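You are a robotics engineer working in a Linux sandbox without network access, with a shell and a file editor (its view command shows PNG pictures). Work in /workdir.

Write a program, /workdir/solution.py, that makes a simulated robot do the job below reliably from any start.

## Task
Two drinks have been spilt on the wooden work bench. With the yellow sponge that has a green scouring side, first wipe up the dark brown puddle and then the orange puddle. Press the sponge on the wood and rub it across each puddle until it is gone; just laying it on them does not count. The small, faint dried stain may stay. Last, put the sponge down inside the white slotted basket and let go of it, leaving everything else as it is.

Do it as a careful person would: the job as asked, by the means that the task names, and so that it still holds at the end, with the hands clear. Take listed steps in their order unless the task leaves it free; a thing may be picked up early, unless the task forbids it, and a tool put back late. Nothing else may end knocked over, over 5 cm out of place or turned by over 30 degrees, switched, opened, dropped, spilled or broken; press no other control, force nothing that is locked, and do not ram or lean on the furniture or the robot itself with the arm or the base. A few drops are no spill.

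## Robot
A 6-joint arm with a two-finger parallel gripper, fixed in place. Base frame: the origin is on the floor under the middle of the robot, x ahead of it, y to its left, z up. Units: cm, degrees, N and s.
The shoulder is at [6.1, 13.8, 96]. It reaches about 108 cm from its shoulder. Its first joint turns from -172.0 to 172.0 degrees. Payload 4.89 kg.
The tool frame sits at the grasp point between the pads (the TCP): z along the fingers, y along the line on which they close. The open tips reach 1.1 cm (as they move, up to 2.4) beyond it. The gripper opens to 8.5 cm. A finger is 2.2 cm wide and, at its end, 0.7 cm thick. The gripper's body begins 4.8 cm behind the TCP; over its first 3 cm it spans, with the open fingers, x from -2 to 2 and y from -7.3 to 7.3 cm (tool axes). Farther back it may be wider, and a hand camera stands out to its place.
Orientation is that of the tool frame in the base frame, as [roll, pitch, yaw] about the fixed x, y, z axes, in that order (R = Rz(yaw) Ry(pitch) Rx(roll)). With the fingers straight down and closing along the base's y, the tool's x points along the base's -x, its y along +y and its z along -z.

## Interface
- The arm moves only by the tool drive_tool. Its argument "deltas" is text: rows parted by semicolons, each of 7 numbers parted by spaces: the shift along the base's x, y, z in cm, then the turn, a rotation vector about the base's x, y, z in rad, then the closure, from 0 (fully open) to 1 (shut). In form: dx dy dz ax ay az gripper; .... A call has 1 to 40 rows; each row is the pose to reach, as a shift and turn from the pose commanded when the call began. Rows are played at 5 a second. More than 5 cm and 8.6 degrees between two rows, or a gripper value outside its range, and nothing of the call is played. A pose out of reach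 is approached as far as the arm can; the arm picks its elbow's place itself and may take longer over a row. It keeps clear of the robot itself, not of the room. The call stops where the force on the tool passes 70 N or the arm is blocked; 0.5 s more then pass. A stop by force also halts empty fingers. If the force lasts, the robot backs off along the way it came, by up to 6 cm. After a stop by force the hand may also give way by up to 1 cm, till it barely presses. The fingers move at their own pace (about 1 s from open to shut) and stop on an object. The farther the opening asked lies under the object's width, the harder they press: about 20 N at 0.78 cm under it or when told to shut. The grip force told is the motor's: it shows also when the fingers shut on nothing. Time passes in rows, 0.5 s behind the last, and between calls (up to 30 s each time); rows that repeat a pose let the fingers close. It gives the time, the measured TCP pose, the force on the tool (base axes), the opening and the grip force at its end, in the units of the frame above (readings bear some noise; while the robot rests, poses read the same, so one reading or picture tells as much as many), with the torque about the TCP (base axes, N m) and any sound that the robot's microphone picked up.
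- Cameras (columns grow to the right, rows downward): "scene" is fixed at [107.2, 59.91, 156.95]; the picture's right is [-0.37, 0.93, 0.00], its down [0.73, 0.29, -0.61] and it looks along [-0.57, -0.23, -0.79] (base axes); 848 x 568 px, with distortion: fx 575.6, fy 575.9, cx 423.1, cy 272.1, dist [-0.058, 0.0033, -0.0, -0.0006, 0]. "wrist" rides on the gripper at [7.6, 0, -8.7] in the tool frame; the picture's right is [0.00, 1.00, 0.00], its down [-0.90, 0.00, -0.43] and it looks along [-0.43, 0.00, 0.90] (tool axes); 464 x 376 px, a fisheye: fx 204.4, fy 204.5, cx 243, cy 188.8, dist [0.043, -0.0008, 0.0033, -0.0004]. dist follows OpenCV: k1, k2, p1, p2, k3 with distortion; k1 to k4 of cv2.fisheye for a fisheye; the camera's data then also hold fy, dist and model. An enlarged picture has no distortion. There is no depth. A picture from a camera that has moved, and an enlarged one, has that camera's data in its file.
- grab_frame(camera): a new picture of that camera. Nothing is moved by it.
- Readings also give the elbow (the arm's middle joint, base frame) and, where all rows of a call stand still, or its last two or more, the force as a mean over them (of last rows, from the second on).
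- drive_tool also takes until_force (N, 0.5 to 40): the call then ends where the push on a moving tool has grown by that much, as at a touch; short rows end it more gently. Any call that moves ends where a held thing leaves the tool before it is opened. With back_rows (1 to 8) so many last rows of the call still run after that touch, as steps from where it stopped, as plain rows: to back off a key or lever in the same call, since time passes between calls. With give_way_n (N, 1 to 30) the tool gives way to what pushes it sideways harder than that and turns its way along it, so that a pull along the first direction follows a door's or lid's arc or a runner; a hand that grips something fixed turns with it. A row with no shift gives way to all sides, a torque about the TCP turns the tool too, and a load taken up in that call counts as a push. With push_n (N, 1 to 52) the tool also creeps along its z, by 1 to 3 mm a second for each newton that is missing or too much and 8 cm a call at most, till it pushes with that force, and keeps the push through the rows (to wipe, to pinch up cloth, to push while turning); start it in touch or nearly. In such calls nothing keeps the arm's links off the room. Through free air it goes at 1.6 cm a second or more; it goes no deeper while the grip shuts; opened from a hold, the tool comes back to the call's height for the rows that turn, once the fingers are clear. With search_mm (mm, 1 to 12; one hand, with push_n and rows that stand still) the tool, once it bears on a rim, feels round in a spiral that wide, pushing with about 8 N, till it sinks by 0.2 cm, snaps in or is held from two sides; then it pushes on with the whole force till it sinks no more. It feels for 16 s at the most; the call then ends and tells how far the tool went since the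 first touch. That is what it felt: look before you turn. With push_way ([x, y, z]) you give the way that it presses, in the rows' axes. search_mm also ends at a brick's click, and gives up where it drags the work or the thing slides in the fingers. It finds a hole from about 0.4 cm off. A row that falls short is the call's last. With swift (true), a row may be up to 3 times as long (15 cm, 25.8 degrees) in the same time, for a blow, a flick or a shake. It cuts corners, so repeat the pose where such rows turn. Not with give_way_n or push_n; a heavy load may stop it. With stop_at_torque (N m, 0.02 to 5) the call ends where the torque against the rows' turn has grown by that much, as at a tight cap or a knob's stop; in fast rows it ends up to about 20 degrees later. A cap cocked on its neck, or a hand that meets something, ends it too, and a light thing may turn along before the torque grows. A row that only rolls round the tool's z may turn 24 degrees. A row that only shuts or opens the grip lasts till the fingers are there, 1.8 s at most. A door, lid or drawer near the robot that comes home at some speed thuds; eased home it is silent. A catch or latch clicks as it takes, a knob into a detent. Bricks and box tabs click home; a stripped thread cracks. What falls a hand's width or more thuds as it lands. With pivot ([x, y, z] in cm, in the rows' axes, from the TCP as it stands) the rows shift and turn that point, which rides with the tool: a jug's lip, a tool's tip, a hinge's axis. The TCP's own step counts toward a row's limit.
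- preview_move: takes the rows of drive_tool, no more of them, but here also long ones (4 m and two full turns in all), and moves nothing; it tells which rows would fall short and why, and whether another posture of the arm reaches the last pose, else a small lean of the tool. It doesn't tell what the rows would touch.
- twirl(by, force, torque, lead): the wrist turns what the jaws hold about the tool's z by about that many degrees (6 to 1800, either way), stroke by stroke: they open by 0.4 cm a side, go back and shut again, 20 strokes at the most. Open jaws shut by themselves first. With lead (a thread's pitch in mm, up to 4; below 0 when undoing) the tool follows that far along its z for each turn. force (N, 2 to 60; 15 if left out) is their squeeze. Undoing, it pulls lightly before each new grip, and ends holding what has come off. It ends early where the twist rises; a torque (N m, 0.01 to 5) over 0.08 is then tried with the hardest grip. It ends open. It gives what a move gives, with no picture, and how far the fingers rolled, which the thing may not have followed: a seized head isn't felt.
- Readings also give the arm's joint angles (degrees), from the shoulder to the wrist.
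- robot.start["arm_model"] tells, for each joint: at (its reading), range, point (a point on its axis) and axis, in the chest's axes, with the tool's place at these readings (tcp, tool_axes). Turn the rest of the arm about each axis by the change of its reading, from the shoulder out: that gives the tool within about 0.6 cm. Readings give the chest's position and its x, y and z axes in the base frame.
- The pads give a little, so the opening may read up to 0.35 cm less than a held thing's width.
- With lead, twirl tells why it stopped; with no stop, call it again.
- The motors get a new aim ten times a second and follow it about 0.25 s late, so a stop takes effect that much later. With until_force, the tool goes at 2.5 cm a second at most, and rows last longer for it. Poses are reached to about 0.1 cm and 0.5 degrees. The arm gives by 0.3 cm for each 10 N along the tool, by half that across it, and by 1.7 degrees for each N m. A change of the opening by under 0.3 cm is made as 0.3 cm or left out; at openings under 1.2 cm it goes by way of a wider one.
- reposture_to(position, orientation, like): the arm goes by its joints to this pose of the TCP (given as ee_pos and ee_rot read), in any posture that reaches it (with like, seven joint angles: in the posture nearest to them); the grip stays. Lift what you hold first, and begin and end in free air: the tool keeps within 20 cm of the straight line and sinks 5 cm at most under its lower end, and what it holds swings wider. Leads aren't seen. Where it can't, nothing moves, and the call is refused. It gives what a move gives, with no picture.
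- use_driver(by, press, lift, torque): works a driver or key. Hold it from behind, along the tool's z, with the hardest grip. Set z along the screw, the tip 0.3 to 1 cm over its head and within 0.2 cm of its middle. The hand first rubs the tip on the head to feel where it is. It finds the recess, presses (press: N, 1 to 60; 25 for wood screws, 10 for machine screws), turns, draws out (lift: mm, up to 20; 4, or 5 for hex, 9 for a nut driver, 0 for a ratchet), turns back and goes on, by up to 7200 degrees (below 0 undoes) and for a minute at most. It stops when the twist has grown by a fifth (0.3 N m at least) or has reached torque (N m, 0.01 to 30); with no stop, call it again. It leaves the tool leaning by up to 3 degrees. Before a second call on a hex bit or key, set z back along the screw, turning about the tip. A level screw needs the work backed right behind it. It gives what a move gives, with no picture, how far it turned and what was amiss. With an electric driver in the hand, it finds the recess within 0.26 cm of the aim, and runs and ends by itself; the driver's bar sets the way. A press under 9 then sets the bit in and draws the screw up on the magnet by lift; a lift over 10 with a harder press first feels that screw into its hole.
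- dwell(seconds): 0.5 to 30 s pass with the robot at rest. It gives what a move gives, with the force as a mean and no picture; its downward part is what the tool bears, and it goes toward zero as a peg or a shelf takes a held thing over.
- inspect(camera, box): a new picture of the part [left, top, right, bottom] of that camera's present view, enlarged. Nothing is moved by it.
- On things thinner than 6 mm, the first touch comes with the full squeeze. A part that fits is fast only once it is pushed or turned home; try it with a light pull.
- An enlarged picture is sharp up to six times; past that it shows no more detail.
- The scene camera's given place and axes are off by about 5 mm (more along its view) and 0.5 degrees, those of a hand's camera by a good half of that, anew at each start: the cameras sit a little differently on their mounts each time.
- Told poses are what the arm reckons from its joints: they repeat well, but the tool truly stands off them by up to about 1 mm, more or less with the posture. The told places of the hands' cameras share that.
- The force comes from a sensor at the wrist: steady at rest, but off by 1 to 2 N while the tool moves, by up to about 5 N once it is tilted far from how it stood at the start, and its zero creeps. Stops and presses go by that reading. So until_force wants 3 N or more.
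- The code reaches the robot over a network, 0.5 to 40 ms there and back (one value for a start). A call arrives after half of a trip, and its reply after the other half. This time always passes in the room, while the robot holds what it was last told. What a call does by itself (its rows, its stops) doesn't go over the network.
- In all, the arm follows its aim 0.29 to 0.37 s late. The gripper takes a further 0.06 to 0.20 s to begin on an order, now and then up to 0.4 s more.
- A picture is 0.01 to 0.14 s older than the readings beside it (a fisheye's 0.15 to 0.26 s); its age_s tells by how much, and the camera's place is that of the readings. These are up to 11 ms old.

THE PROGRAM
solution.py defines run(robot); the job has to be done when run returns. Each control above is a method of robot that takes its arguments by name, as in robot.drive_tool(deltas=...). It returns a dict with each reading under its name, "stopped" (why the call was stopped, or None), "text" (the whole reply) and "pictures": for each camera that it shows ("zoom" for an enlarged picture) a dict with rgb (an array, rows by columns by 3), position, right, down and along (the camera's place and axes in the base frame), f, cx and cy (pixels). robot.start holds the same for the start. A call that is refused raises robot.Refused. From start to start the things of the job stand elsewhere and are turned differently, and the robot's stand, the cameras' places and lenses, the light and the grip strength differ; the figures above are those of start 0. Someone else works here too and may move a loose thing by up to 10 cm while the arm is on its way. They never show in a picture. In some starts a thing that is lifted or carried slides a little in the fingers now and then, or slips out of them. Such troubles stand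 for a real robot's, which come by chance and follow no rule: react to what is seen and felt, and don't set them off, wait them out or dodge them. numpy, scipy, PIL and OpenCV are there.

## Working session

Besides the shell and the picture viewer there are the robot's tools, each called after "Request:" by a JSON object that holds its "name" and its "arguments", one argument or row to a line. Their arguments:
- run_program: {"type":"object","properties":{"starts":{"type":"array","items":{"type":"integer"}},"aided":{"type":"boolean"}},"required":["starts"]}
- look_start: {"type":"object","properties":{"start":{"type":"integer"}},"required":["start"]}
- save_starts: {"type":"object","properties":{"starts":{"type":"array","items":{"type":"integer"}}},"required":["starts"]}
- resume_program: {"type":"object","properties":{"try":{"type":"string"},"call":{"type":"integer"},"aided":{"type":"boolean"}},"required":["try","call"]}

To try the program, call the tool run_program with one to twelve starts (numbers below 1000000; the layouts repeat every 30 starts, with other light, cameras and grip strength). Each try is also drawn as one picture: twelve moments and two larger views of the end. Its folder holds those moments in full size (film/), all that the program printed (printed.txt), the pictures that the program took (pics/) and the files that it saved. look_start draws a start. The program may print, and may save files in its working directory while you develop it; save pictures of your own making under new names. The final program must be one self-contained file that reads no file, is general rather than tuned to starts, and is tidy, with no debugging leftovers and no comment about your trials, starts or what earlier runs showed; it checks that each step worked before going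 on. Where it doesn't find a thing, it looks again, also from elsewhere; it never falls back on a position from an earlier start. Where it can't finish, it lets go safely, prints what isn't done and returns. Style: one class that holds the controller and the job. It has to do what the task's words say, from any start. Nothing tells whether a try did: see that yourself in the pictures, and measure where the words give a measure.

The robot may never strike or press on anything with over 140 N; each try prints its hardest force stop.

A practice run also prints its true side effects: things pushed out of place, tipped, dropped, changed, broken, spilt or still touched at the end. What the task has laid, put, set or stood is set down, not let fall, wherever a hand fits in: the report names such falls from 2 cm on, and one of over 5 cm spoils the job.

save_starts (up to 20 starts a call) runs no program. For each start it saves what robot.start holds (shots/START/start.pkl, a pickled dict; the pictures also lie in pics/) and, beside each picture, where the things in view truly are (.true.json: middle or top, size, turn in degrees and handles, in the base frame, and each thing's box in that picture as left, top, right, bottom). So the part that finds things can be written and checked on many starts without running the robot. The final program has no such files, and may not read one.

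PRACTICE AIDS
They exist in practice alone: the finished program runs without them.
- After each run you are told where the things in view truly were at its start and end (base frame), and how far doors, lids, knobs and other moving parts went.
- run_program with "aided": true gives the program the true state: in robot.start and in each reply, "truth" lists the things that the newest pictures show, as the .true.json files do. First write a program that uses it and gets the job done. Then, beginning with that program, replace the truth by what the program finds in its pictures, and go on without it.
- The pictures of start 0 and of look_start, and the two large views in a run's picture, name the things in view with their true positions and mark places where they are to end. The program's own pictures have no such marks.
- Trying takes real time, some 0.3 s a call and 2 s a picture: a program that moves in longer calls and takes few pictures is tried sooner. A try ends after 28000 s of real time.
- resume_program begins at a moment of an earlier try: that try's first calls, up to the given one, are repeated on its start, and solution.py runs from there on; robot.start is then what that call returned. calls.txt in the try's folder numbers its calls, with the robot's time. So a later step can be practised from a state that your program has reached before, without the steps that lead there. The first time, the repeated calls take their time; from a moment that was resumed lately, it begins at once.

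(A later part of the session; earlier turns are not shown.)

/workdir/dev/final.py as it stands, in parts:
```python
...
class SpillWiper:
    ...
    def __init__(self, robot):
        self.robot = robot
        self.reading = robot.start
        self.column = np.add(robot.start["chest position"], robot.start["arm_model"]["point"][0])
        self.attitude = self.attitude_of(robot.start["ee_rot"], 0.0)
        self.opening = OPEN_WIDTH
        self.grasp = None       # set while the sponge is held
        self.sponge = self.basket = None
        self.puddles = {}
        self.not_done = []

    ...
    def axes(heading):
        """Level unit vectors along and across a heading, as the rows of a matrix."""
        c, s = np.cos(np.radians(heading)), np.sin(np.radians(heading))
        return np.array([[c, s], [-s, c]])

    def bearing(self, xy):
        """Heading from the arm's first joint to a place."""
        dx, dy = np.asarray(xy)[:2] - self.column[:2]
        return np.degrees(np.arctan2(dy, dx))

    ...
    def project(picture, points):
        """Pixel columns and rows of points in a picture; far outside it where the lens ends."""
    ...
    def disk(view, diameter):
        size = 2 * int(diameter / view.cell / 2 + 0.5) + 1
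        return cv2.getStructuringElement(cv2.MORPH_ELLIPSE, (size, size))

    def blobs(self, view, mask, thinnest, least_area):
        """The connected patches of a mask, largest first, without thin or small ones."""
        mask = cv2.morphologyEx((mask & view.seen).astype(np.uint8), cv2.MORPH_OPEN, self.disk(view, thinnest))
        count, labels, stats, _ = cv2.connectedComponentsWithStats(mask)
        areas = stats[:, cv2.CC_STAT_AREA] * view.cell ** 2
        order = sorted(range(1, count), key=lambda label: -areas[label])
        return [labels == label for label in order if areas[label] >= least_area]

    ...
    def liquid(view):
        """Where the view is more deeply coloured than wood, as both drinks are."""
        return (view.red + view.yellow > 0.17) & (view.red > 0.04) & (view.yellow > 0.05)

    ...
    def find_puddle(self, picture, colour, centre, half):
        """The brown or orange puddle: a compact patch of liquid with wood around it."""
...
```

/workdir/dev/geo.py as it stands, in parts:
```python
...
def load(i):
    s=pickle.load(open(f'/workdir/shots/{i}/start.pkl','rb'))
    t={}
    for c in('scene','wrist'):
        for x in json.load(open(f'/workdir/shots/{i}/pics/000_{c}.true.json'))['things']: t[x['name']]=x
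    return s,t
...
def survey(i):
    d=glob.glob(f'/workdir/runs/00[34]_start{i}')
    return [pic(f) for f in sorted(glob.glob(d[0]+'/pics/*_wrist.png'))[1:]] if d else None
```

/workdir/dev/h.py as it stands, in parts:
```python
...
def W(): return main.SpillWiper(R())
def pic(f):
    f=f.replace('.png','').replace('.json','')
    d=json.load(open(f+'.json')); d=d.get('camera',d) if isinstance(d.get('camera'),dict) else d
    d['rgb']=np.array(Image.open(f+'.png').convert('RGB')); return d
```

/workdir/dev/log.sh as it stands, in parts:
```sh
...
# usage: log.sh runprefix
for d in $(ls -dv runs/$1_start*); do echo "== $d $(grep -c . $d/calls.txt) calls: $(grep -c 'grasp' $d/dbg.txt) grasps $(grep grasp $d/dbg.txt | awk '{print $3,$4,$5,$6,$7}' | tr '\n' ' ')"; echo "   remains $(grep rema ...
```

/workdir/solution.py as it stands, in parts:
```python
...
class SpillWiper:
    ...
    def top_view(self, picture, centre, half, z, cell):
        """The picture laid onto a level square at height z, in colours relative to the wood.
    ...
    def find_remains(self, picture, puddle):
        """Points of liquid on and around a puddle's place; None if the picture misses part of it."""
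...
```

View /tmp/after_026.png

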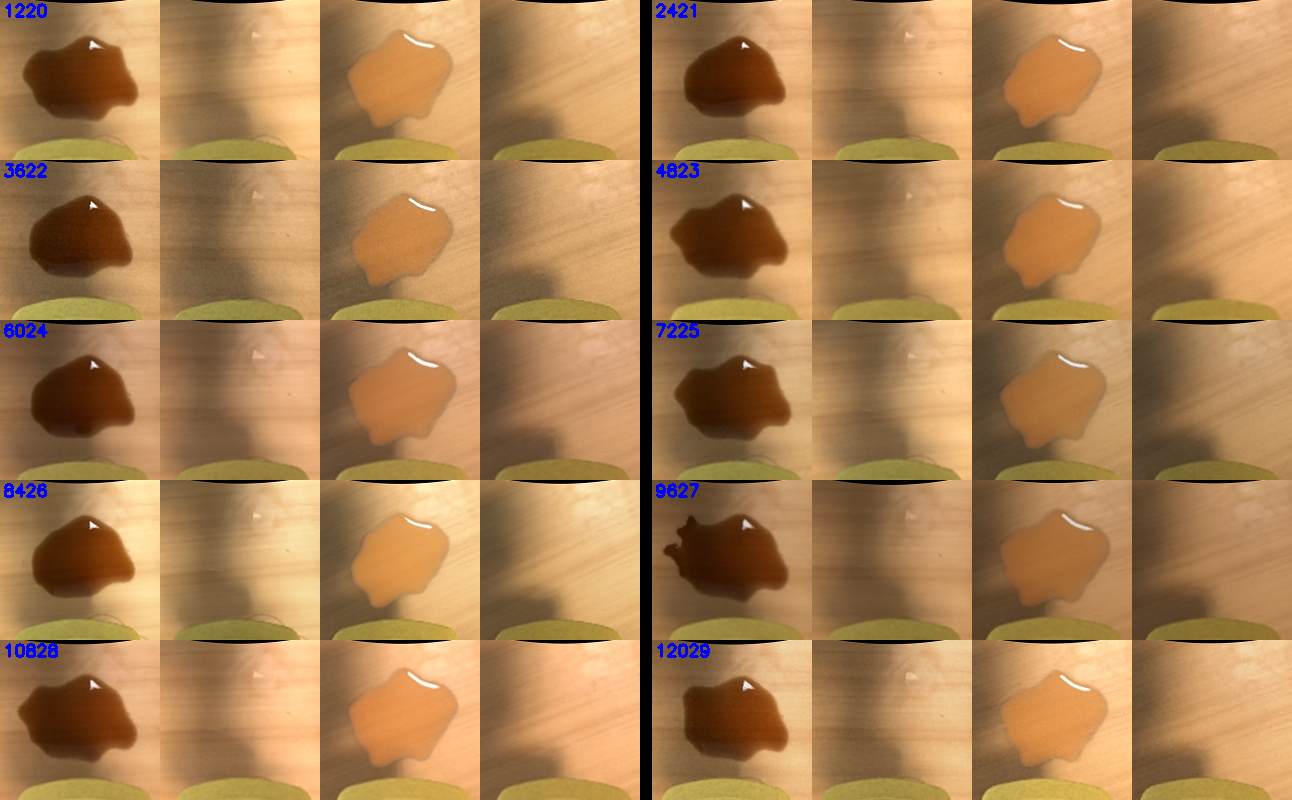

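View /workdir/runs/026_start9627/film.png

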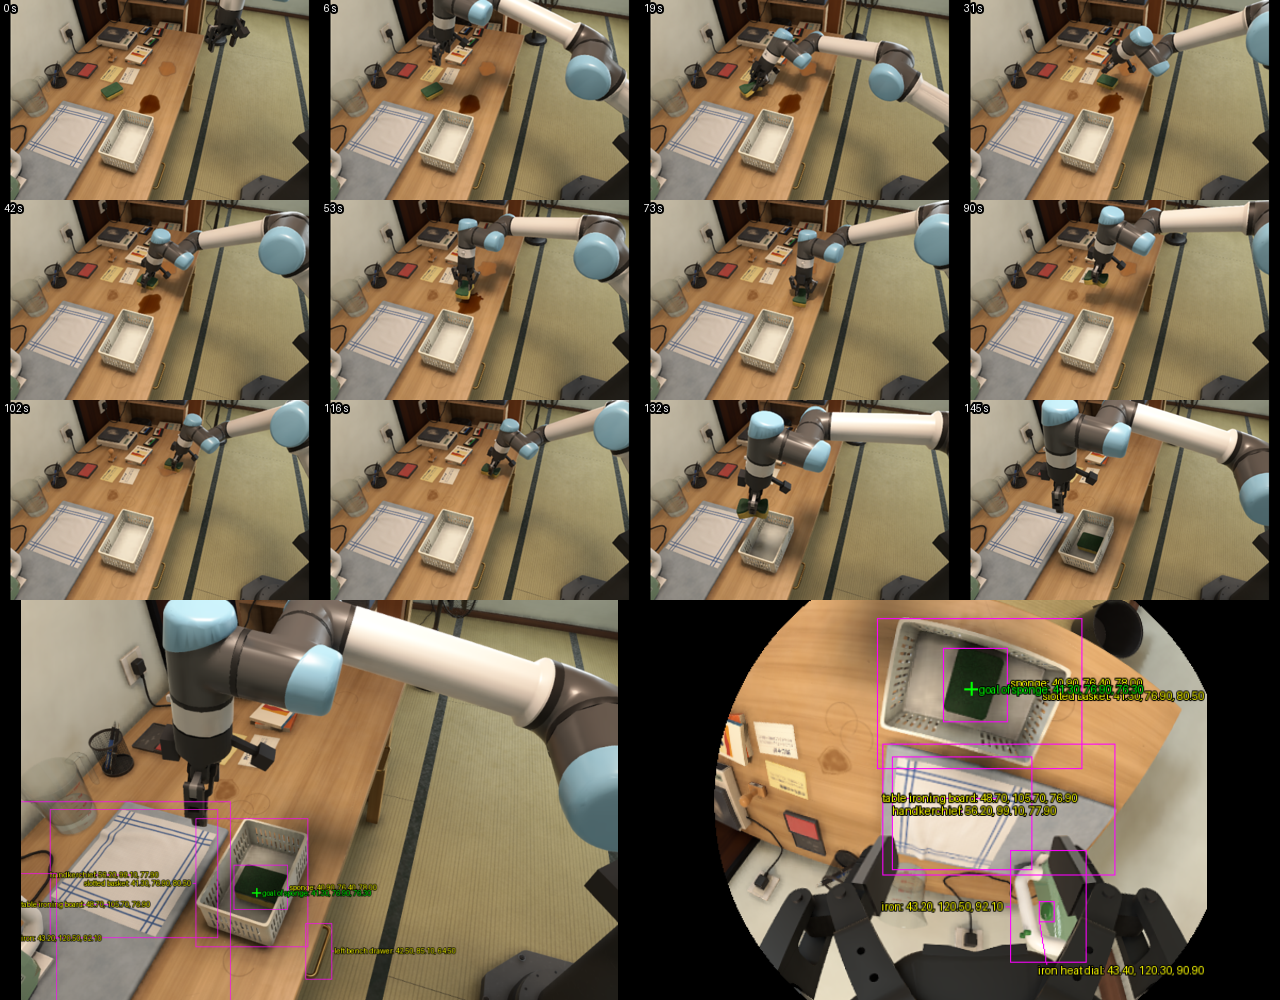

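```bash
cd /workdir/dev && cat h.py; cat > seq.py <<'E'
from h import *
import glob
w=W(); rows=[]
for d in sys.argv[1:]:
    d='/workdir/runs/'+d
    T={int(l.split()[0]):l.split()[1] for l in open(d+'/calls.txt') if l.split() and l.split()[0].isdigit()}
    fs=sorted(glob.glob(d+'/pics/*_wrist.png')); P=[pic(f) for f in fs]
    pud=None
    for p in P[1:4]: pud=pud or w.find_puddle(p,'brown',np.array(p['position'][:2]),48)
    tiles=[]
    for f,p in zip(fs,P):
        if p['position'][2]<95: continue
        st=np.arange(160)*.15-12; ax=w.axes(w.bearing(pud.centre))
        a,b=np.meshgrid(st,st); xy=pud.centre+b[...,None]*ax[0]+a[...,None]*ax[1]
        u,v=w.project(p,np.dstack([xy,np.full(a.shape,76.)]))
        t=cv2.remap(p['rgb'],u,v,cv2.INTER_CUBIC); cv2.putText(t,f.split('/')[-1][:3],(3,16),0,.5,(0,0,255),2); tiles.append(t)
    tiles=(tiles+[tiles[0]*0]*16)[:16]
    rows+=[np.hstack(tiles[:8]),np.hstack(tiles[8:])]
Image.fromarray(np.vstack(rows)).save('/tmp/seq.png')
E
python3 seq.py 026_start9627 026_start10828; grep grab ../runs/026_start9627/calls.txt | tr '\n' ';'; ls ../runs/026_start9627/pics | grep png | tr '\n' ' '; ls ../runs/026_start9627/film
```

```text
import sys, json, pickle, numpy as np, cv2
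sys.path.insert(0,'/workdir/dev')
import main
from main import *
from PIL import Image
class R:
    def __init__(s,i=4): s.start=pickle.load(open('/workdir/shots/%d/start.pkl'%i,'rb'))
def W(): return main.SpillWiper(R())
def pic(f):
    f=f.replace('.png','').replace('.json','')
    d=json.load(open(f+'.json')); d=d.get('camera',d) if isinstance(d.get('camera'),dict) else d
    d['rgb']=np.array(Image.open(f+'.png').convert('RGB')); return d
1 0.0 s grab_frame;3 2.9 s grab_frame;5 5.7 s grab_frame;7 8.8 s grab_frame;12 17.7 s grab_frame;15 21.8 s grab_frame;21 32.7 s grab_frame;23 34.6 s grab_frame;26 39.4 s grab_frame;29 43.4 s grab_frame;31 44.4 s grab_frame;33 47.1 s grab_frame;35 49.3 s grab_frame;36 49.3 s grab_frame;49 89.6 s grab_frame;50 89.6 s grab_frame;52 92.4 s grab_frame;53 92.5 s grab_frame;68 126.9 s grab_frame;69 126.9 s grab_frame;71 130.0 s grab_frame;73 132.2 s grab_frame;75 134.1 s grab_frame;76 134.4 s grab_frame;81 145.3 s grab_frame;000_scene.png 000_wrist.png 001_scene.png 003_wrist.png 006_wrist.png 008_wrist.png 014_wrist.png 018_wrist.png 026_wrist.png 028_wrist.png 032_wrist.png 036_wrist.png 038_wrist.png 041_wrist.png 043_wrist.png 044_wrist.png 063_wrist.png 064_wrist.png 066_wrist.png 067_wrist.png 087_wrist.png 088_wrist.png 090_wrist.png 093_wrist.png 095_wrist.png 096_wrist.png 102_wrist.png 00_0s.png
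01_6s.png
02_19s.png
03_31s.png
04_42s.png
05_53s.png
06_73s.png
07_90s.png
08_102s.png
09_116s.png
10_132s.png
11_145s.png
```

View /tmp/seq.png

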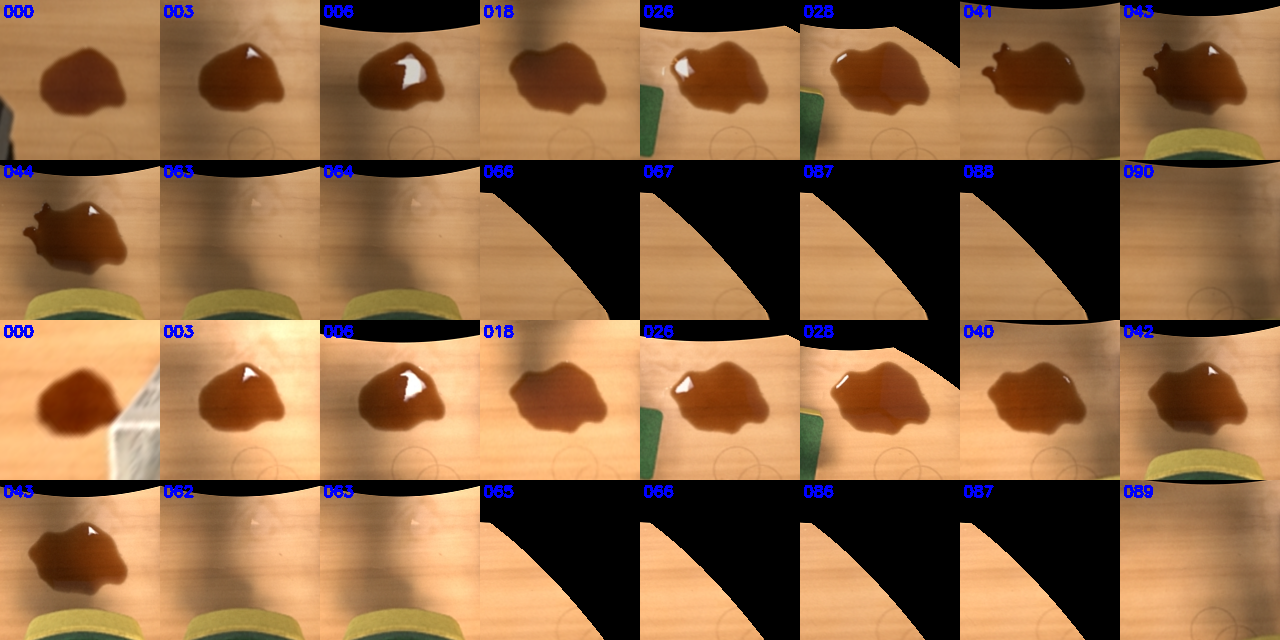

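```bash
cd /workdir/runs/026_start9627/film && python3 - <<'E'
from PIL import Image
ims=[Image.open(f) for f in ('01_6s.png','02_19s.png','03_31s.png','04_42s.png')]
print(ims[0].size)
W,H=ims[0].size
out=Image.new('RGB',(1280,960))
for i,im in enumerate(ims):
    c=im.crop((int(W*.25),int(H*.2),int(W*.62),int(H*.2+W*.37*.75))).resize((640,480),Image.LANCZOS); out.paste(c,((i%2)*640,(i//2)*480))
out.save('/tmp/crop.png')
E
cd ..; for n in 018 026 028; do python3 -c "
import json;d=json.load(open('pics/${n}_wrist.json'));print(d.get('position'),d.get('along'))"; done; sed -n 10,24p calls.txt
```

```text
(640, 400)
[44.61, 45.23, 107.02] [0.6694, 0.6, -0.4379]
[68.55, 54.57, 107.91] [0.44, 0.382, -0.8127]
[64.11, 51.11, 95.84] [0.4992, 0.4187, -0.7586]
10 16.0 s drive_tool
11 17.6 s drive_tool
12 17.7 s grab_frame
13 18.7 s drive_tool
14 21.8 s drive_tool
15 21.8 s grab_frame
16 24.3 s drive_tool
17 27.3 s drive_tool
18 28.7 s drive_tool
19 30.6 s drive_tool
20 32.7 s drive_tool
21 32.7 s grab_frame
22 34.6 s drive_tool
23 34.6 s grab_frame
24 35.9 s drive_tool
```

View /tmp/crop.png

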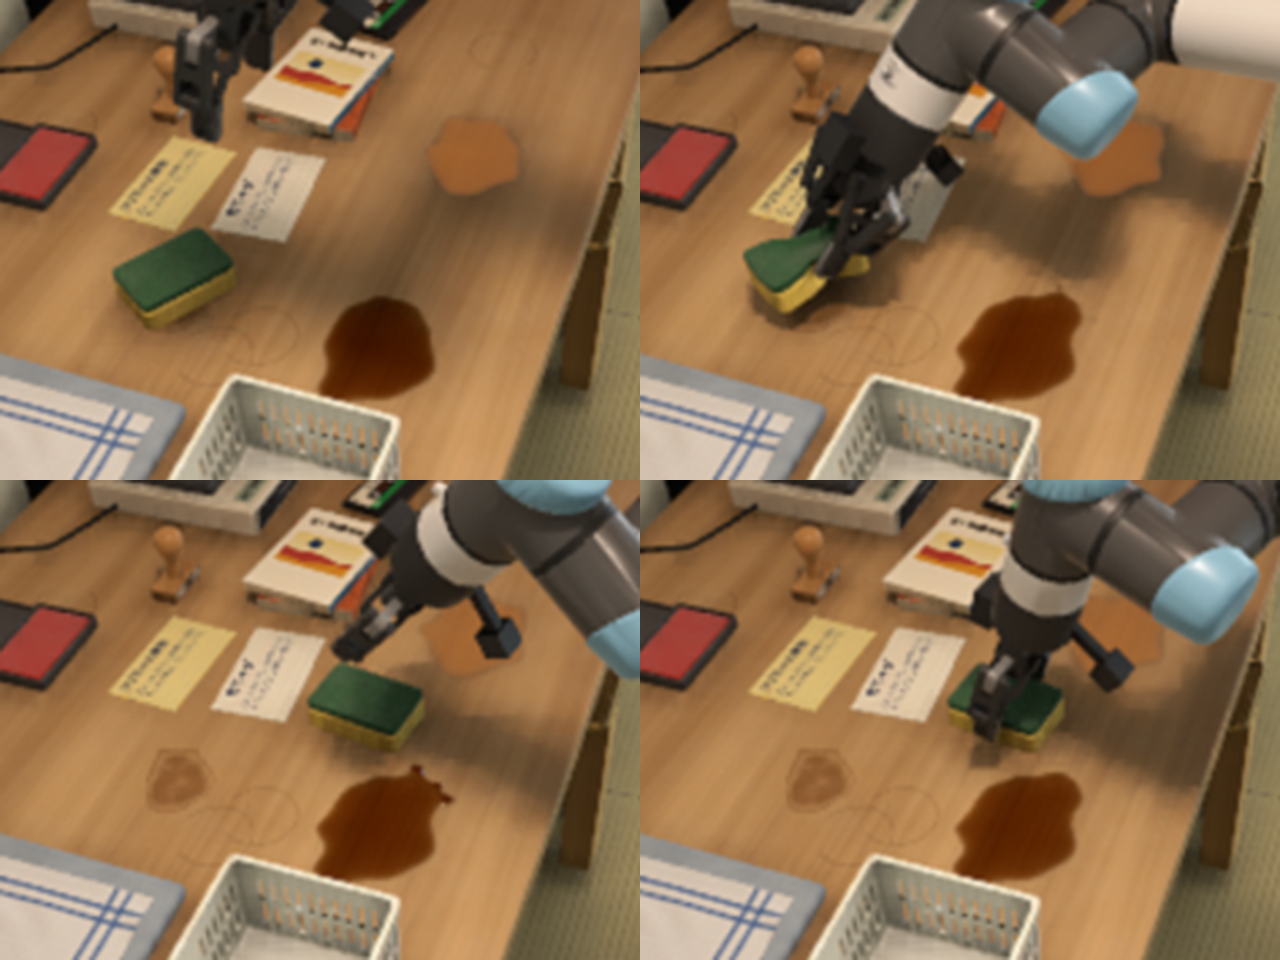

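```bash
cd /workdir/dev && cat > resid.py <<'E'
from h import *
import glob
w=W()
for d in sorted(glob.glob('/workdir/runs/%s_start*'%sys.argv[1]),key=lambda x:int(x.split('start')[-1])):
    P=[pic(f) for f in sorted(glob.glob(d+'/pics/*_wrist.png'))]; out=[]
    for col in('brown','orange'):
        pud=None
        for p in P[1:4]: pud=pud or w.find_puddle(p,col,np.array(p['position'][:2]),48)
        if pud is None: out.append(col+' ?'); continue
        good=[p for p in P if abs(p['position'][2]-100)<1.0 and np.linalg.norm(np.array(p['position'][:2])-pud.centre)<7.5]
        c=[]
        for p in (good[0],good[-1]):
            v=w.top_view(p,pud.centre,14.,76.,.125); r=np.linalg.norm(v.xy-pud.centre,axis=-1); s=v.red+v.yellow
            c.append(np.median(s[r<3.5])-np.median(s[(r>7)&(r<9)&v.wood]))
        rem=w.find_remains(good[-1],pud)
        out.append('%s tint %.3f -> %+.3f, liquid left %.2f cm2'%(col,*c,len(rem)/64))
    print(d.split('start')[-1],' | '.join(out))
E
python3 resid.py 026; md5sum ../solution.py
```

```text
1220 brown tint 1.631 -> +0.018, liquid left 0.00 cm2 | orange tint 0.394 -> +0.045, liquid left 0.00 cm2
2421 brown tint 1.785 -> +0.011, liquid left 0.00 cm2 | orange tint 0.423 -> +0.038, liquid left 0.00 cm2
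3622 brown tint 1.754 -> +0.026, liquid left 0.00 cm2 | orange tint 0.421 -> +0.058, liquid left 0.00 cm2
4823 brown tint 1.597 -> +0.005, liquid left 0.00 cm2 | orange tint 0.426 -> +0.039, liquid left 0.00 cm2
6024 brown tint 1.759 -> +0.004, liquid left 0.00 cm2 | orange tint 0.370 -> +0.025, liquid left 0.00 cm2
7225 brown tint 1.620 -> -0.006, liquid left 0.00 cm2 | orange tint 0.414 -> +0.055, liquid left 0.00 cm2
8426 brown tint 1.782 -> -0.015, liquid left 0.00 cm2 | orange tint 0.433 -> +0.043, liquid left 0.00 cm2
9627 brown tint 1.670 -> +0.003, liquid left 0.00 cm2 | orange tint 0.376 -> +0.016, liquid left 0.00 cm2
10828 brown tint 1.588 -> +0.007, liquid left 0.00 cm2 | orange tint 0.361 -> +0.014, liquid left 0.00 cm2
12029 brown tint 1.576 -> +0.005, liquid left 0.00 cm2 | orange tint 0.370 -> +0.014, liquid left 0.00 cm2
b9d43c73c1ceff95571d4d23673b4dde  ../solution.py
```

Request:
{"name": "run_program", "arguments": {
  "starts": [15000,30001,45002,60003,75004,90005,105006,120007,135008,150009]
}}

```text
start 15000: the program ran to its end; ended at 138 s after 78 calls; force stops 0; side effects: none; picture: runs/027_start15000/film.png
truly, at the start (base frame, cm): sponge middle [75.9, 58.0, 77.6]; white basket top [51.8, 64.9, 76.3], turned -46.0 degrees
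truly, at the end (base frame, cm): sponge middle [52.0, 64.9, 78.0]; white basket top [51.8, 64.9, 76.3], turned -46.0 degrees; slotted basket middle [51.8, 64.9, 80.5], turned -49.0 degrees; handkerchief middle [69.6, 84.8, 77.9], its own corners [[52.0, 86.0, 77.9], [68.5, 67.4, 78.0], [86.9, 84.1, 77.9], [70.9, 102.2, 78.1]], 100% lying open; table ironing board middle [63.0, 92.4, 76.9], turned -49.0 degrees; left bench drawer middle [54.1, 72.8, 64.5], slid to 0.0 (shut 0.0, open 32.0); iron heat dial middle [59.7, 107.6, 90.9], turned to 0.0 degrees (shut 0.0, open 270.0); iron middle [59.5, 107.8, 92.1], turned -57.0 degrees
truly, parts that move: left bench drawer slides from 0 (shut) to 320 (open) mm: 0 at the start, 0 to 0 on the way, 0 at the end; right bench drawer slides from 0 (shut) to 320 (open) mm: 0 at the start, 0 to 0 on the way, 0 at the end; disc player play key slides from 0 (shut) to 2 (open) mm: -0 at the start, -0 to -0 on the way, -0 at the end; disc player skip key slides from 0 (shut) to 2 (open) mm: -0 at the start, -0 to -0 on the way, -0 at the end; disc player open catch slides from 0 (shut) to 6 (open) mm: -0 at the start, -0 to -0 on the way, -0 at the end; disc player lid turns from 0 (shut) to 100 (open) degrees: 0.1 at the start, 0.1 to 0.1 on the way, 0.1 at the end; iron heat dial turns from 0 (shut) to 270 (open) degrees: 0 at the start, 0 to 0 on the way, 0 at the end
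Both puddles are wiped up and the sponge lies in the basket.

start 30001: the program ran to its end; ended at 143 s after 80 calls; force stops 0; side effects: none; picture: runs/027_start30001/film.png
truly, at the start (base frame, cm): sponge middle [68.0, 72.3, 77.6]; white basket top [43.0, 74.4, 76.3], turned -36.0 degrees; slotted basket middle [43.0, 74.4, 80.5], turned -39.0 degrees
truly, at the end (base frame, cm): sponge middle [43.8, 74.2, 78.0]; white basket top [43.0, 74.4, 76.3], turned -36.0 degrees; slotted basket middle [43.0, 74.4, 80.5], turned -39.0 degrees; handkerchief middle [57.1, 97.2, 77.9], its own corners [[39.6, 95.3, 77.9], [59.0, 79.8, 78.0], [74.3, 99.4, 77.9], [55.4, 114.5, 78.1]], 100% lying open; table ironing board middle [49.3, 103.5, 76.9], turned -39.0 degrees; left bench drawer middle [43.9, 82.6, 64.5], slid to 0.0 (shut 0.0, open 32.0); iron middle [43.2, 118.1, 92.1], turned -47.0 degrees
truly, parts that move: left bench drawer slides from 0 (shut) to 320 (open) mm: 0 at the start, 0 to 0 on the way, 0 at the end; right bench drawer slides from 0 (shut) to 320 (open) mm: 0 at the start, 0 to 0 on the way, 0 at the end; disc player play key slides from 0 (shut) to 2 (open) mm: -0 at the start, -0 to -0 on the way, -0 at the end; disc player skip key slides from 0 (shut) to 2 (open) mm: -0 at the start, -0 to -0 on the way, -0 at the end; disc player open catch slides from 0 (shut) to 6 (open) mm: -0 at the start, -0 to -0 on the way, -0 at the end; disc player lid turns from 0 (shut) to 100 (open) degrees: 0.1 at the start, 0.1 to 0.1 on the way, 0.1 at the end; iron heat dial turns from 0 (shut) to 270 (open) degrees: 0 at the start, 0 to 0 on the way, 0 at the end
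Both puddles are wiped up and the sponge lies in the basket.

start 45002: the program ran to its end; ended at 120 s after 61 calls; force stops 0; side effects: none; picture: runs/027_start45002/film.png
truly, at the start (base frame, cm): sponge middle [59.4, 49.3, 77.6]; white basket top [38.9, 76.4, 76.3], turned -36.0 degrees
truly, at the end (base frame, cm): sponge middle [39.1, 76.3, 78.0]; white basket top [38.9, 76.4, 76.3], turned -36.0 degrees; slotted basket middle [38.9, 76.4, 80.5], turned -39.0 degrees; handkerchief middle [52.9, 99.2, 77.9], its own corners [[35.4, 97.2, 77.9], [54.9, 81.8, 78.0], [70.1, 101.4, 77.9], [51.2, 116.5, 78.1]], 100% lying open; table ironing board middle [45.0, 105.5, 76.9], turned -39.0 degrees; iron heat dial middle [39.2, 119.8, 90.9], turned to 0.0 degrees (shut 0.0, open 270.0); iron middle [38.9, 120.0, 92.1], turned -47.0 degrees
truly, parts that move: right bench drawer slides from 0 (shut) to 320 (open) mm: 0 at the start, 0 to 0 on the way, 0 at the end; disc player play key slides from 0 (shut) to 2 (open) mm: -0 at the start, -0 to -0 on the way, -0 at the end; disc player skip key slides from 0 (shut) to 2 (open) mm: -0 at the start, -0 to -0 on the way, -0 at the end; disc player open catch slides from 0 (shut) to 6 (open) mm: -0 at the start, -0 to -0 on the way, -0 at the end; disc player lid turns from 0 (shut) to 100 (open) degrees: 0.1 at the start, 0.1 to 0.1 on the way, 0.1 at the end; iron heat dial turns from 0 (shut) to 270 (open) degrees: 0 at the start, 0 to 0 on the way, 0 at the end
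Both puddles are wiped up and the sponge lies in the basket.

start 60003: the program ran to its end; ended at 123 s after 63 calls; force stops 0; side effects: none; picture: runs/027_start60003/film.png
truly, at the start (base frame, cm): sponge middle [80.1, 43.6, 77.6]; white basket top [53.9, 68.5, 76.3], turned -47.0 degrees
truly, at the end (base frame, cm): sponge middle [54.1, 68.4, 78.0]; white basket top [53.9, 68.5, 76.3], turned -47.0 degrees; slotted basket middle [53.9, 68.5, 80.5], turned -50.0 degrees; handkerchief middle [71.8, 88.4, 77.9], its own corners [[54.2, 89.7, 77.9], [70.6, 71.0, 78.0], [89.1, 87.5, 77.9], [73.3, 105.7, 78.1]], 100% lying open; table ironing board middle [65.2, 96.0, 76.9], turned -50.0 degrees; left bench drawer middle [56.2, 76.5, 64.5], slid to 0.0 (shut 0.0, open 32.0); iron heat dial middle [62.1, 111.2, 90.9], turned to 0.0 degrees (shut 0.0, open 270.0); iron middle [61.9, 111.5, 92.1], turned -58.0 degrees
truly, parts that move: right bench drawer slides from 0 (shut) to 320 (open) mm: 0 at the start, 0 to 0 on the way, 0 at the end; left bench drawer slides from 0 (shut) to 320 (open) mm: 0 at the start, 0 to 0 on the way, 0 at the end; disc player play key slides from 0 (shut) to 2 (open) mm: -0 at the start, -0 to -0 on the way, -0 at the end; disc player skip key slides from 0 (shut) to 2 (open) mm: -0 at the start, -0 to -0 on the way, -0 at the end; disc player open catch slides from 0 (shut) to 6 (open) mm: -0 at the start, -0 to -0 on the way, -0 at the end; disc player lid turns from 0 (shut) to 100 (open) degrees: 0.1 at the start, 0.1 to 0.1 on the way, 0.1 at the end; iron heat dial turns from 0 (shut) to 270 (open) degrees: 0 at the start, 0 to 0 on the way, 0 at the end
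Both puddles are wiped up and the sponge lies in the basket.

start 75004: the program ran to its end; ended at 110 s after 61 calls; force stops 0; side effects: none; picture: runs/027_start75004/film.png
truly, at the start (base frame, cm): sponge middle [68.0, 61.4, 77.6]; white basket top [43.0, 69.0, 76.3], turned -42.0 degrees; slotted basket middle [43.0, 69.0, 80.5], turned -45.0 degrees
truly, at the end (base frame, cm): sponge middle [43.1, 68.8, 78.0]; white basket top [43.0, 69.0, 76.3], turned -42.0 degrees; slotted basket middle [43.0, 69.0, 80.5], turned -45.0 degrees; handkerchief middle [59.2, 90.2, 77.9], its own corners [[41.6, 90.1, 77.9], [59.4, 72.8, 78.0], [76.5, 90.8, 77.9], [59.2, 107.7, 78.1]], 100% lying open; table ironing board middle [52.0, 97.3, 76.9], turned -45.0 degrees; iron heat dial middle [47.6, 112.2, 90.9], turned to 0.0 degrees (shut 0.0, open 270.0); iron middle [47.3, 112.4, 92.1], turned -53.0 degrees
truly, parts that move: disc player play key slides from 0 (shut) to 2 (open) mm: -0 at the start, -0 to -0 on the way, -0 at the end; disc player skip key slides from 0 (shut) to 2 (open) mm: -0 at the start, -0 to -0 on the way, -0 at the end; disc player open catch slides from 0 (shut) to 6 (open) mm: -0 at the start, -0 to -0 on the way, -0 at the end; disc player lid turns from 0 (shut) to 100 (open) degrees: 0.1 at the start, 0.1 to 0.1 on the way, 0.1 at the end; iron heat dial turns from 0 (shut) to 270 (open) degrees: 0 at the start, 0 to 0 on the way, 0 at the end
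Both puddles are wiped up and the sponge lies in the basket.

start 90005: the program ran to its end; ended at 153 s after 88 calls; force stops 0; side effects: none; picture: runs/027_start90005/film.png
truly, at the start (base frame, cm): sponge middle [70.2, 73.9, 77.6]; white basket top [45.5, 74.5, 76.3], turned -39.0 degrees
truly, at the end (base frame, cm): sponge middle [45.4, 74.8, 78.0]; white basket top [45.5, 74.5, 76.3], turned -39.0 degrees; slotted basket middle [45.5, 74.5, 80.5], turned -42.0 degrees; handkerchief middle [60.5, 96.6, 77.9], its own corners [[42.9, 95.5, 77.9], [61.7, 79.2, 78.0], [77.7, 98.1, 77.9], [59.6, 114.0, 78.1]], 100% lying open; table ironing board middle [52.9, 103.3, 76.9], turned -42.0 degrees; left bench drawer middle [46.7, 82.7, 64.5], slid to 0.0 (shut 0.0, open 32.0); iron heat dial middle [47.7, 117.9, 90.9], turned to 0.0 degrees (shut 0.0, open 270.0); iron middle [47.5, 118.1, 92.1], turned -50.0 degrees
truly, parts that move: left bench drawer slides from 0 (shut) to 320 (open) mm: 0 at the start, 0 to 0 on the way, 0 at the end; right bench drawer slides from 0 (shut) to 320 (open) mm: 0 at the start, 0 to 0 on the way, 0 at the end; disc player play key slides from 0 (shut) to 2 (open) mm: -0 at the start, -0 to -0 on the way, -0 at the end; disc player skip key slides from 0 (shut) to 2 (open) mm: -0 at the start, -0 to -0 on the way, -0 at the end; disc player open catch slides from 0 (shut) to 6 (open) mm: -0 at the start, -0 to -0 on the way, -0 at the end; disc player lid turns from 0 (shut) to 100 (open) degrees: 0.1 at the start, 0.1 to 0.1 on the way, 0.1 at the end; iron heat dial turns from 0 (shut) to 270 (open) degrees: 0 at the start, 0 to 0 on the way, 0 at the end
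Both puddles are wiped up and the sponge lies in the basket.

start 105006: the program ran to its end; ended at 114 s after 63 calls; force stops 0; side effects: none; picture: runs/027_start105006/film.png
truly, at the start (base frame, cm): sponge middle [76.0, 42.3, 77.6]; white basket top [44.3, 67.5, 76.3], turned -43.0 degrees; slotted basket middle [44.3, 67.5, 80.5], turned -46.0 degrees
truly, at the end (base frame, cm): sponge middle [45.1, 67.4, 78.0]; white basket top [44.3, 67.5, 76.3], turned -43.0 degrees; slotted basket middle [44.3, 67.5, 80.5], turned -46.0 degrees; handkerchief middle [61.1, 88.3, 77.9], its own corners [[43.5, 88.7, 77.9], [60.8, 70.8, 78.0], [78.4, 88.3, 77.9], [61.6, 105.7, 78.1]], 100% lying open; table ironing board middle [54.1, 95.6, 76.9], turned -46.0 degrees; left bench drawer middle [46.2, 75.5, 64.5], slid to 0.0 (shut 0.0, open 32.0); iron heat dial middle [50.2, 110.6, 90.9], turned to 0.0 degrees (shut 0.0, open 270.0); iron middle [50.0, 110.8, 92.1], turned -55.0 degrees
truly, parts that move: right bench drawer slides from 0 (shut) to 320 (open) mm: 0 at the start, 0 to 0 on the way, 0 at the end; disc player open catch slides from 0 (shut) to 6 (open) mm: -0 at the start, -0 to -0 on the way, -0 at the end; disc player skip key slides from 0 (shut) to 2 (open) mm: -0 at the start, -0 to -0 on the way, -0 at the end; disc player play key slides from 0 (shut) to 2 (open) mm: -0 at the start, -0 to -0 on the way, -0 at the end; left bench drawer slides from 0 (shut) to 320 (open) mm: 0 at the start, 0 to 0 on the way, 0 at the end; disc player lid turns from 0 (shut) to 100 (open) degrees: 0.1 at the start, 0.1 to 0.1 on the way, 0.1 at the end; iron heat dial turns from 0 (shut) to 270 (open) degrees: 0 at the start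, 0 to 0 on the way, 0 at the end
Both puddles are wiped up and the sponge lies in the basket.

start 120007: the program ran to its end; ended at 113 s after 63 calls; force stops 0; side effects: none; picture: runs/027_start120007/film.png
truly, at the start (base frame, cm): sponge middle [66.1, 40.6, 77.6]; white basket top [43.5, 73.1, 76.3], turned -41.0 degrees; slotted basket middle [43.5, 73.1, 80.5], turned -44.0 degrees
truly, at the end (base frame, cm): sponge middle [43.8, 73.0, 78.0]; white basket top [43.5, 73.1, 76.3], turned -41.0 degrees; slotted basket middle [43.5, 73.1, 80.5], turned -44.0 degrees; handkerchief middle [59.5, 94.5, 77.9], its own corners [[41.8, 94.2, 77.9], [59.9, 77.1, 78.0], [76.8, 95.3, 77.9], [59.3, 112.0, 78.1]], 100% lying open; table ironing board middle [52.2, 101.5, 76.9], turned -44.0 degrees; iron heat dial middle [47.7, 116.4, 90.9], turned to 0.0 degrees (shut 0.0, open 270.0); iron middle [47.4, 116.6, 92.1], turned -52.0 degrees
truly, parts that move: right bench drawer slides from 0 (shut) to 320 (open) mm: 0 at the start, 0 to 0 on the way, 0 at the end; left bench drawer slides from 0 (shut) to 320 (open) mm: 0 at the start, 0 to 0 on the way, 0 at the end; disc player play key slides from 0 (shut) to 2 (open) mm: -0 at the start, -0 to -0 on the way, -0 at the end; disc player skip key slides from 0 (shut) to 2 (open) mm: -0 at the start, -0 to -0 on the way, -0 at the end; disc player open catch slides from 0 (shut) to 6 (open) mm: -0 at the start, -0 to -0 on the way, -0 at the end; disc player lid turns from 0 (shut) to 100 (open) degrees: 0.1 at the start, 0.1 to 0.1 on the way, 0.1 at the end; iron heat dial turns from 0 (shut) to 270 (open) degrees: 0 at the start, 0 to 0 on the way, 0 at the end
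Both puddles are wiped up and the sponge lies in the basket.

start 135008: the program ran to its end; ended at 116 s after 63 calls; force stops 0; side effects: none; picture: runs/027_start135008/film.png
truly, at the start (base frame, cm): sponge middle [72.3, 31.1, 77.6]; white basket top [54.9, 63.3, 76.3], turned -47.0 degrees
truly, at the end (base frame, cm): sponge middle [55.6, 63.2, 78.0]; white basket top [54.9, 63.3, 76.3], turned -47.0 degrees; slotted basket middle [54.9, 63.3, 80.5], turned -50.0 degrees; handkerchief middle [72.9, 83.0, 77.9], its own corners [[55.4, 84.5, 77.9], [71.6, 65.7, 78.0], [90.2, 82.0, 77.9], [74.6, 100.4, 78.1]], 100% lying open; table ironing board middle [66.4, 90.7, 76.9], turned -50.0 degrees; left bench drawer middle [57.3, 71.2, 64.5], slid to 0.0 (shut 0.0, open 32.0); iron heat dial middle [63.4, 106.0, 90.9], turned to 0.0 degrees (shut 0.0, open 270.0); iron middle [63.2, 106.2, 92.1], turned -58.0 degrees
truly, parts that move: right bench drawer slides from 0 (shut) to 320 (open) mm: 0 at the start, 0 to 0 on the way, 0 at the end; left bench drawer slides from 0 (shut) to 320 (open) mm: 0 at the start, 0 to 0 on the way, 0 at the end; disc player play key slides from 0 (shut) to 2 (open) mm: -0 at the start, -0 to -0 on the way, -0 at the end; disc player skip key slides from 0 (shut) to 2 (open) mm: -0 at the start, -0 to -0 on the way, -0 at the end; disc player open catch slides from 0 (shut) to 6 (open) mm: -0 at the start, -0 to -0 on the way, -0 at the end; disc player lid turns from 0 (shut) to 100 (open) degrees: 0.1 at the start, 0.1 to 0.1 on the way, 0.1 at the end; iron heat dial turns from 0 (shut) to 270 (open) degrees: 0 at the start, 0 to 0 on the way, 0 at the end
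Both puddles are wiped up and the sponge lies in the basket.

start 150009: the program ran to its end; ended at 147 s after 80 calls; force stops 0; side effects: none; picture: runs/027_start150009/film.png
truly, at the start (base frame, cm): sponge middle [70.5, 67.0, 77.6]; white basket top [42.1, 73.3, 76.3], turned -38.0 degrees; slotted basket middle [42.1, 73.3, 80.5], turned -41.0 degrees
truly, at the end (base frame, cm): sponge middle [42.4, 73.4, 78.0]; white basket top [42.1, 73.3, 76.3], turned -38.0 degrees; slotted basket middle [42.1, 73.3, 80.5], turned -41.0 degrees; handkerchief middle [56.8, 95.6, 77.9], its own corners [[39.2, 94.2, 77.9], [58.3, 78.2, 78.0], [74.0, 97.4, 77.9], [55.6, 113.0, 78.1]], 100% lying open; table ironing board middle [49.2, 102.2, 76.9], turned -41.0 degrees; left bench drawer middle [43.2, 81.4, 64.5], slid to 0.0 (shut 0.0, open 32.0); iron heat dial middle [43.7, 116.7, 90.9], turned to 0.0 degrees (shut 0.0, open 270.0); iron middle [43.5, 116.9, 92.1], turned -49.0 degrees
truly, parts that move: left bench drawer slides from 0 (shut) to 320 (open) mm: 0 at the start, 0 to 0 on the way, 0 at the end; right bench drawer slides from 0 (shut) to 320 (open) mm: 0 at the start, 0 to 0 on the way, 0 at the end; disc player play key slides from 0 (shut) to 2 (open) mm: -0 at the start, -0 to -0 on the way, -0 at the end; disc player skip key slides from 0 (shut) to 2 (open) mm: -0 at the start, -0 to -0 on the way, -0 at the end; disc player open catch slides from 0 (shut) to 6 (open) mm: -0 at the start, -0 to -0 on the way, -0 at the end; disc player lid turns from 0 (shut) to 100 (open) degrees: 0.1 at the start, 0.1 to 0.1 on the way, 0.1 at the end; iron heat dial turns from 0 (shut) to 270 (open) degrees: 0 at the start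, 0 to 0 on the way, 0 at the end
Both puddles are wiped up and the sponge lies in the basket.
```

```bash
cd /workdir/dev && cat > resid.py <<'E'
from h import *
import glob
from scipy.ndimage import distance_transform_edt as edt
w=W()
for d in sorted(glob.glob('/workdir/runs/%s_start*'%sys.argv[1]),key=lambda x:int(x.split('start')[-1])):
    P=[pic(f) for f in sorted(glob.glob(d+'/pics/*_wrist.png'))]; out=[]
    for col in('brown','orange'):
        pud=None
        for p in P[1:4]: pud=pud or w.find_puddle(p,col,np.array(p['position'][:2]),48)
        if pud is None: out.append(col+' ?'); continue
        good=[p for p in P if abs(p['position'][2]-100)<1.0 and np.linalg.norm(np.array(p['position'][:2])-pud.centre)<7.5]
        V=[w.top_view(p,pud.centre,14.,76.,.125) for p in (good[0],good[-1])]
        m=w.blobs(V[0],w.liquid(V[0]),1.0,30)[0]
        m=cv2.morphologyEx(m.astype('u1'),cv2.MORPH_CLOSE,w.disk(V[0],2.5))>0
        sd=(edt(m)-edt(~m))*.125
        c=[np.median((v.red+v.yellow)[(sd>.5)&(sd<1.3)])-np.median((v.red+v.yellow)[(sd<-.4)&(sd>-1.2)]) for v in V]
        rem=w.find_remains(good[-1],pud)
        out.append('%s edge step %.3f -> %+.3f, left %.2f cm2'%(col,*c,len(rem)/64))
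    print(d.split('start')[-1],' | '.join(out))
E
python3 resid.py '02[67]'
```

```text
1220 brown edge step 1.076 -> +0.009, left 0.00 cm2 | orange edge step 0.322 -> +0.027, left 0.00 cm2
2421 brown edge step 1.264 -> +0.010, left 0.00 cm2 | orange edge step 0.351 -> +0.023, left 0.00 cm2
3622 brown edge step 1.257 -> +0.008, left 0.00 cm2 | orange edge step 0.343 -> +0.019, left 0.00 cm2
4823 brown edge step 1.110 -> +0.002, left 0.00 cm2 | orange edge step 0.360 -> +0.026, left 0.00 cm2
6024 brown edge step 1.325 -> +0.001, left 0.00 cm2 | orange edge step 0.302 -> +0.019, left 0.00 cm2
7225 brown edge step 1.101 -> +0.000, left 0.00 cm2 | orange edge step 0.340 -> +0.037, left 0.00 cm2
8426 brown edge step 1.266 -> -0.004, left 0.00 cm2 | orange edge step 0.347 -> +0.014, left 0.00 cm2
9627 brown edge step 1.181 -> -0.000, left 0.00 cm2 | orange edge step 0.303 -> +0.008, left 0.00 cm2
10828 brown edge step 1.049 -> -0.001, left 0.00 cm2 | orange edge step 0.299 -> +0.009, left 0.00 cm2
12029 brown edge step 1.039 -> -0.006, left 0.00 cm2 | orange edge step 0.296 -> +0.007, left 0.00 cm2
15000 brown edge step 1.124 -> +0.006, left 0.00 cm2 | orange edge step 0.355 -> +0.028, left 0.00 cm2
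30001 brown edge step 1.140 -> -0.002, left 0.00 cm2 | orange edge step 0.354 -> +0.025, left 0.00 cm2
45002 brown edge step 1.070 -> +0.011, left 0.00 cm2 | orange edge step 0.347 -> +0.027, left 0.00 cm2
60003 brown edge step 1.017 -> -0.004, left 0.00 cm2 | orange edge step 0.287 -> -0.006, left 0.00 cm2
75004 brown edge step 1.279 -> +0.011, left 0.00 cm2 | orange edge step 0.337 -> +0.021, left 0.00 cm2
90005 brown edge step 1.020 -> -0.002, left 0.00 cm2 | orange edge step 0.317 -> -0.007, left 0.00 cm2
105006 brown edge step 1.256 -> +0.009, left 0.00 cm2 | orange edge step 0.333 -> +0.030, left 0.00 cm2
120007 brown edge step 1.302 -> +0.009, left 0.00 cm2 | orange edge step 0.307 -> +0.015, left 0.00 cm2
135008 brown edge step 1.303 -> -0.003, left 0.00 cm2 | orange edge step 0.299 -> +0.001, left 0.00 cm2
150009 brown edge step 1.051 -> -0.002, left 0.00 cm2 | orange edge step 0.283 -> -0.004, left 0.00 cm2
```

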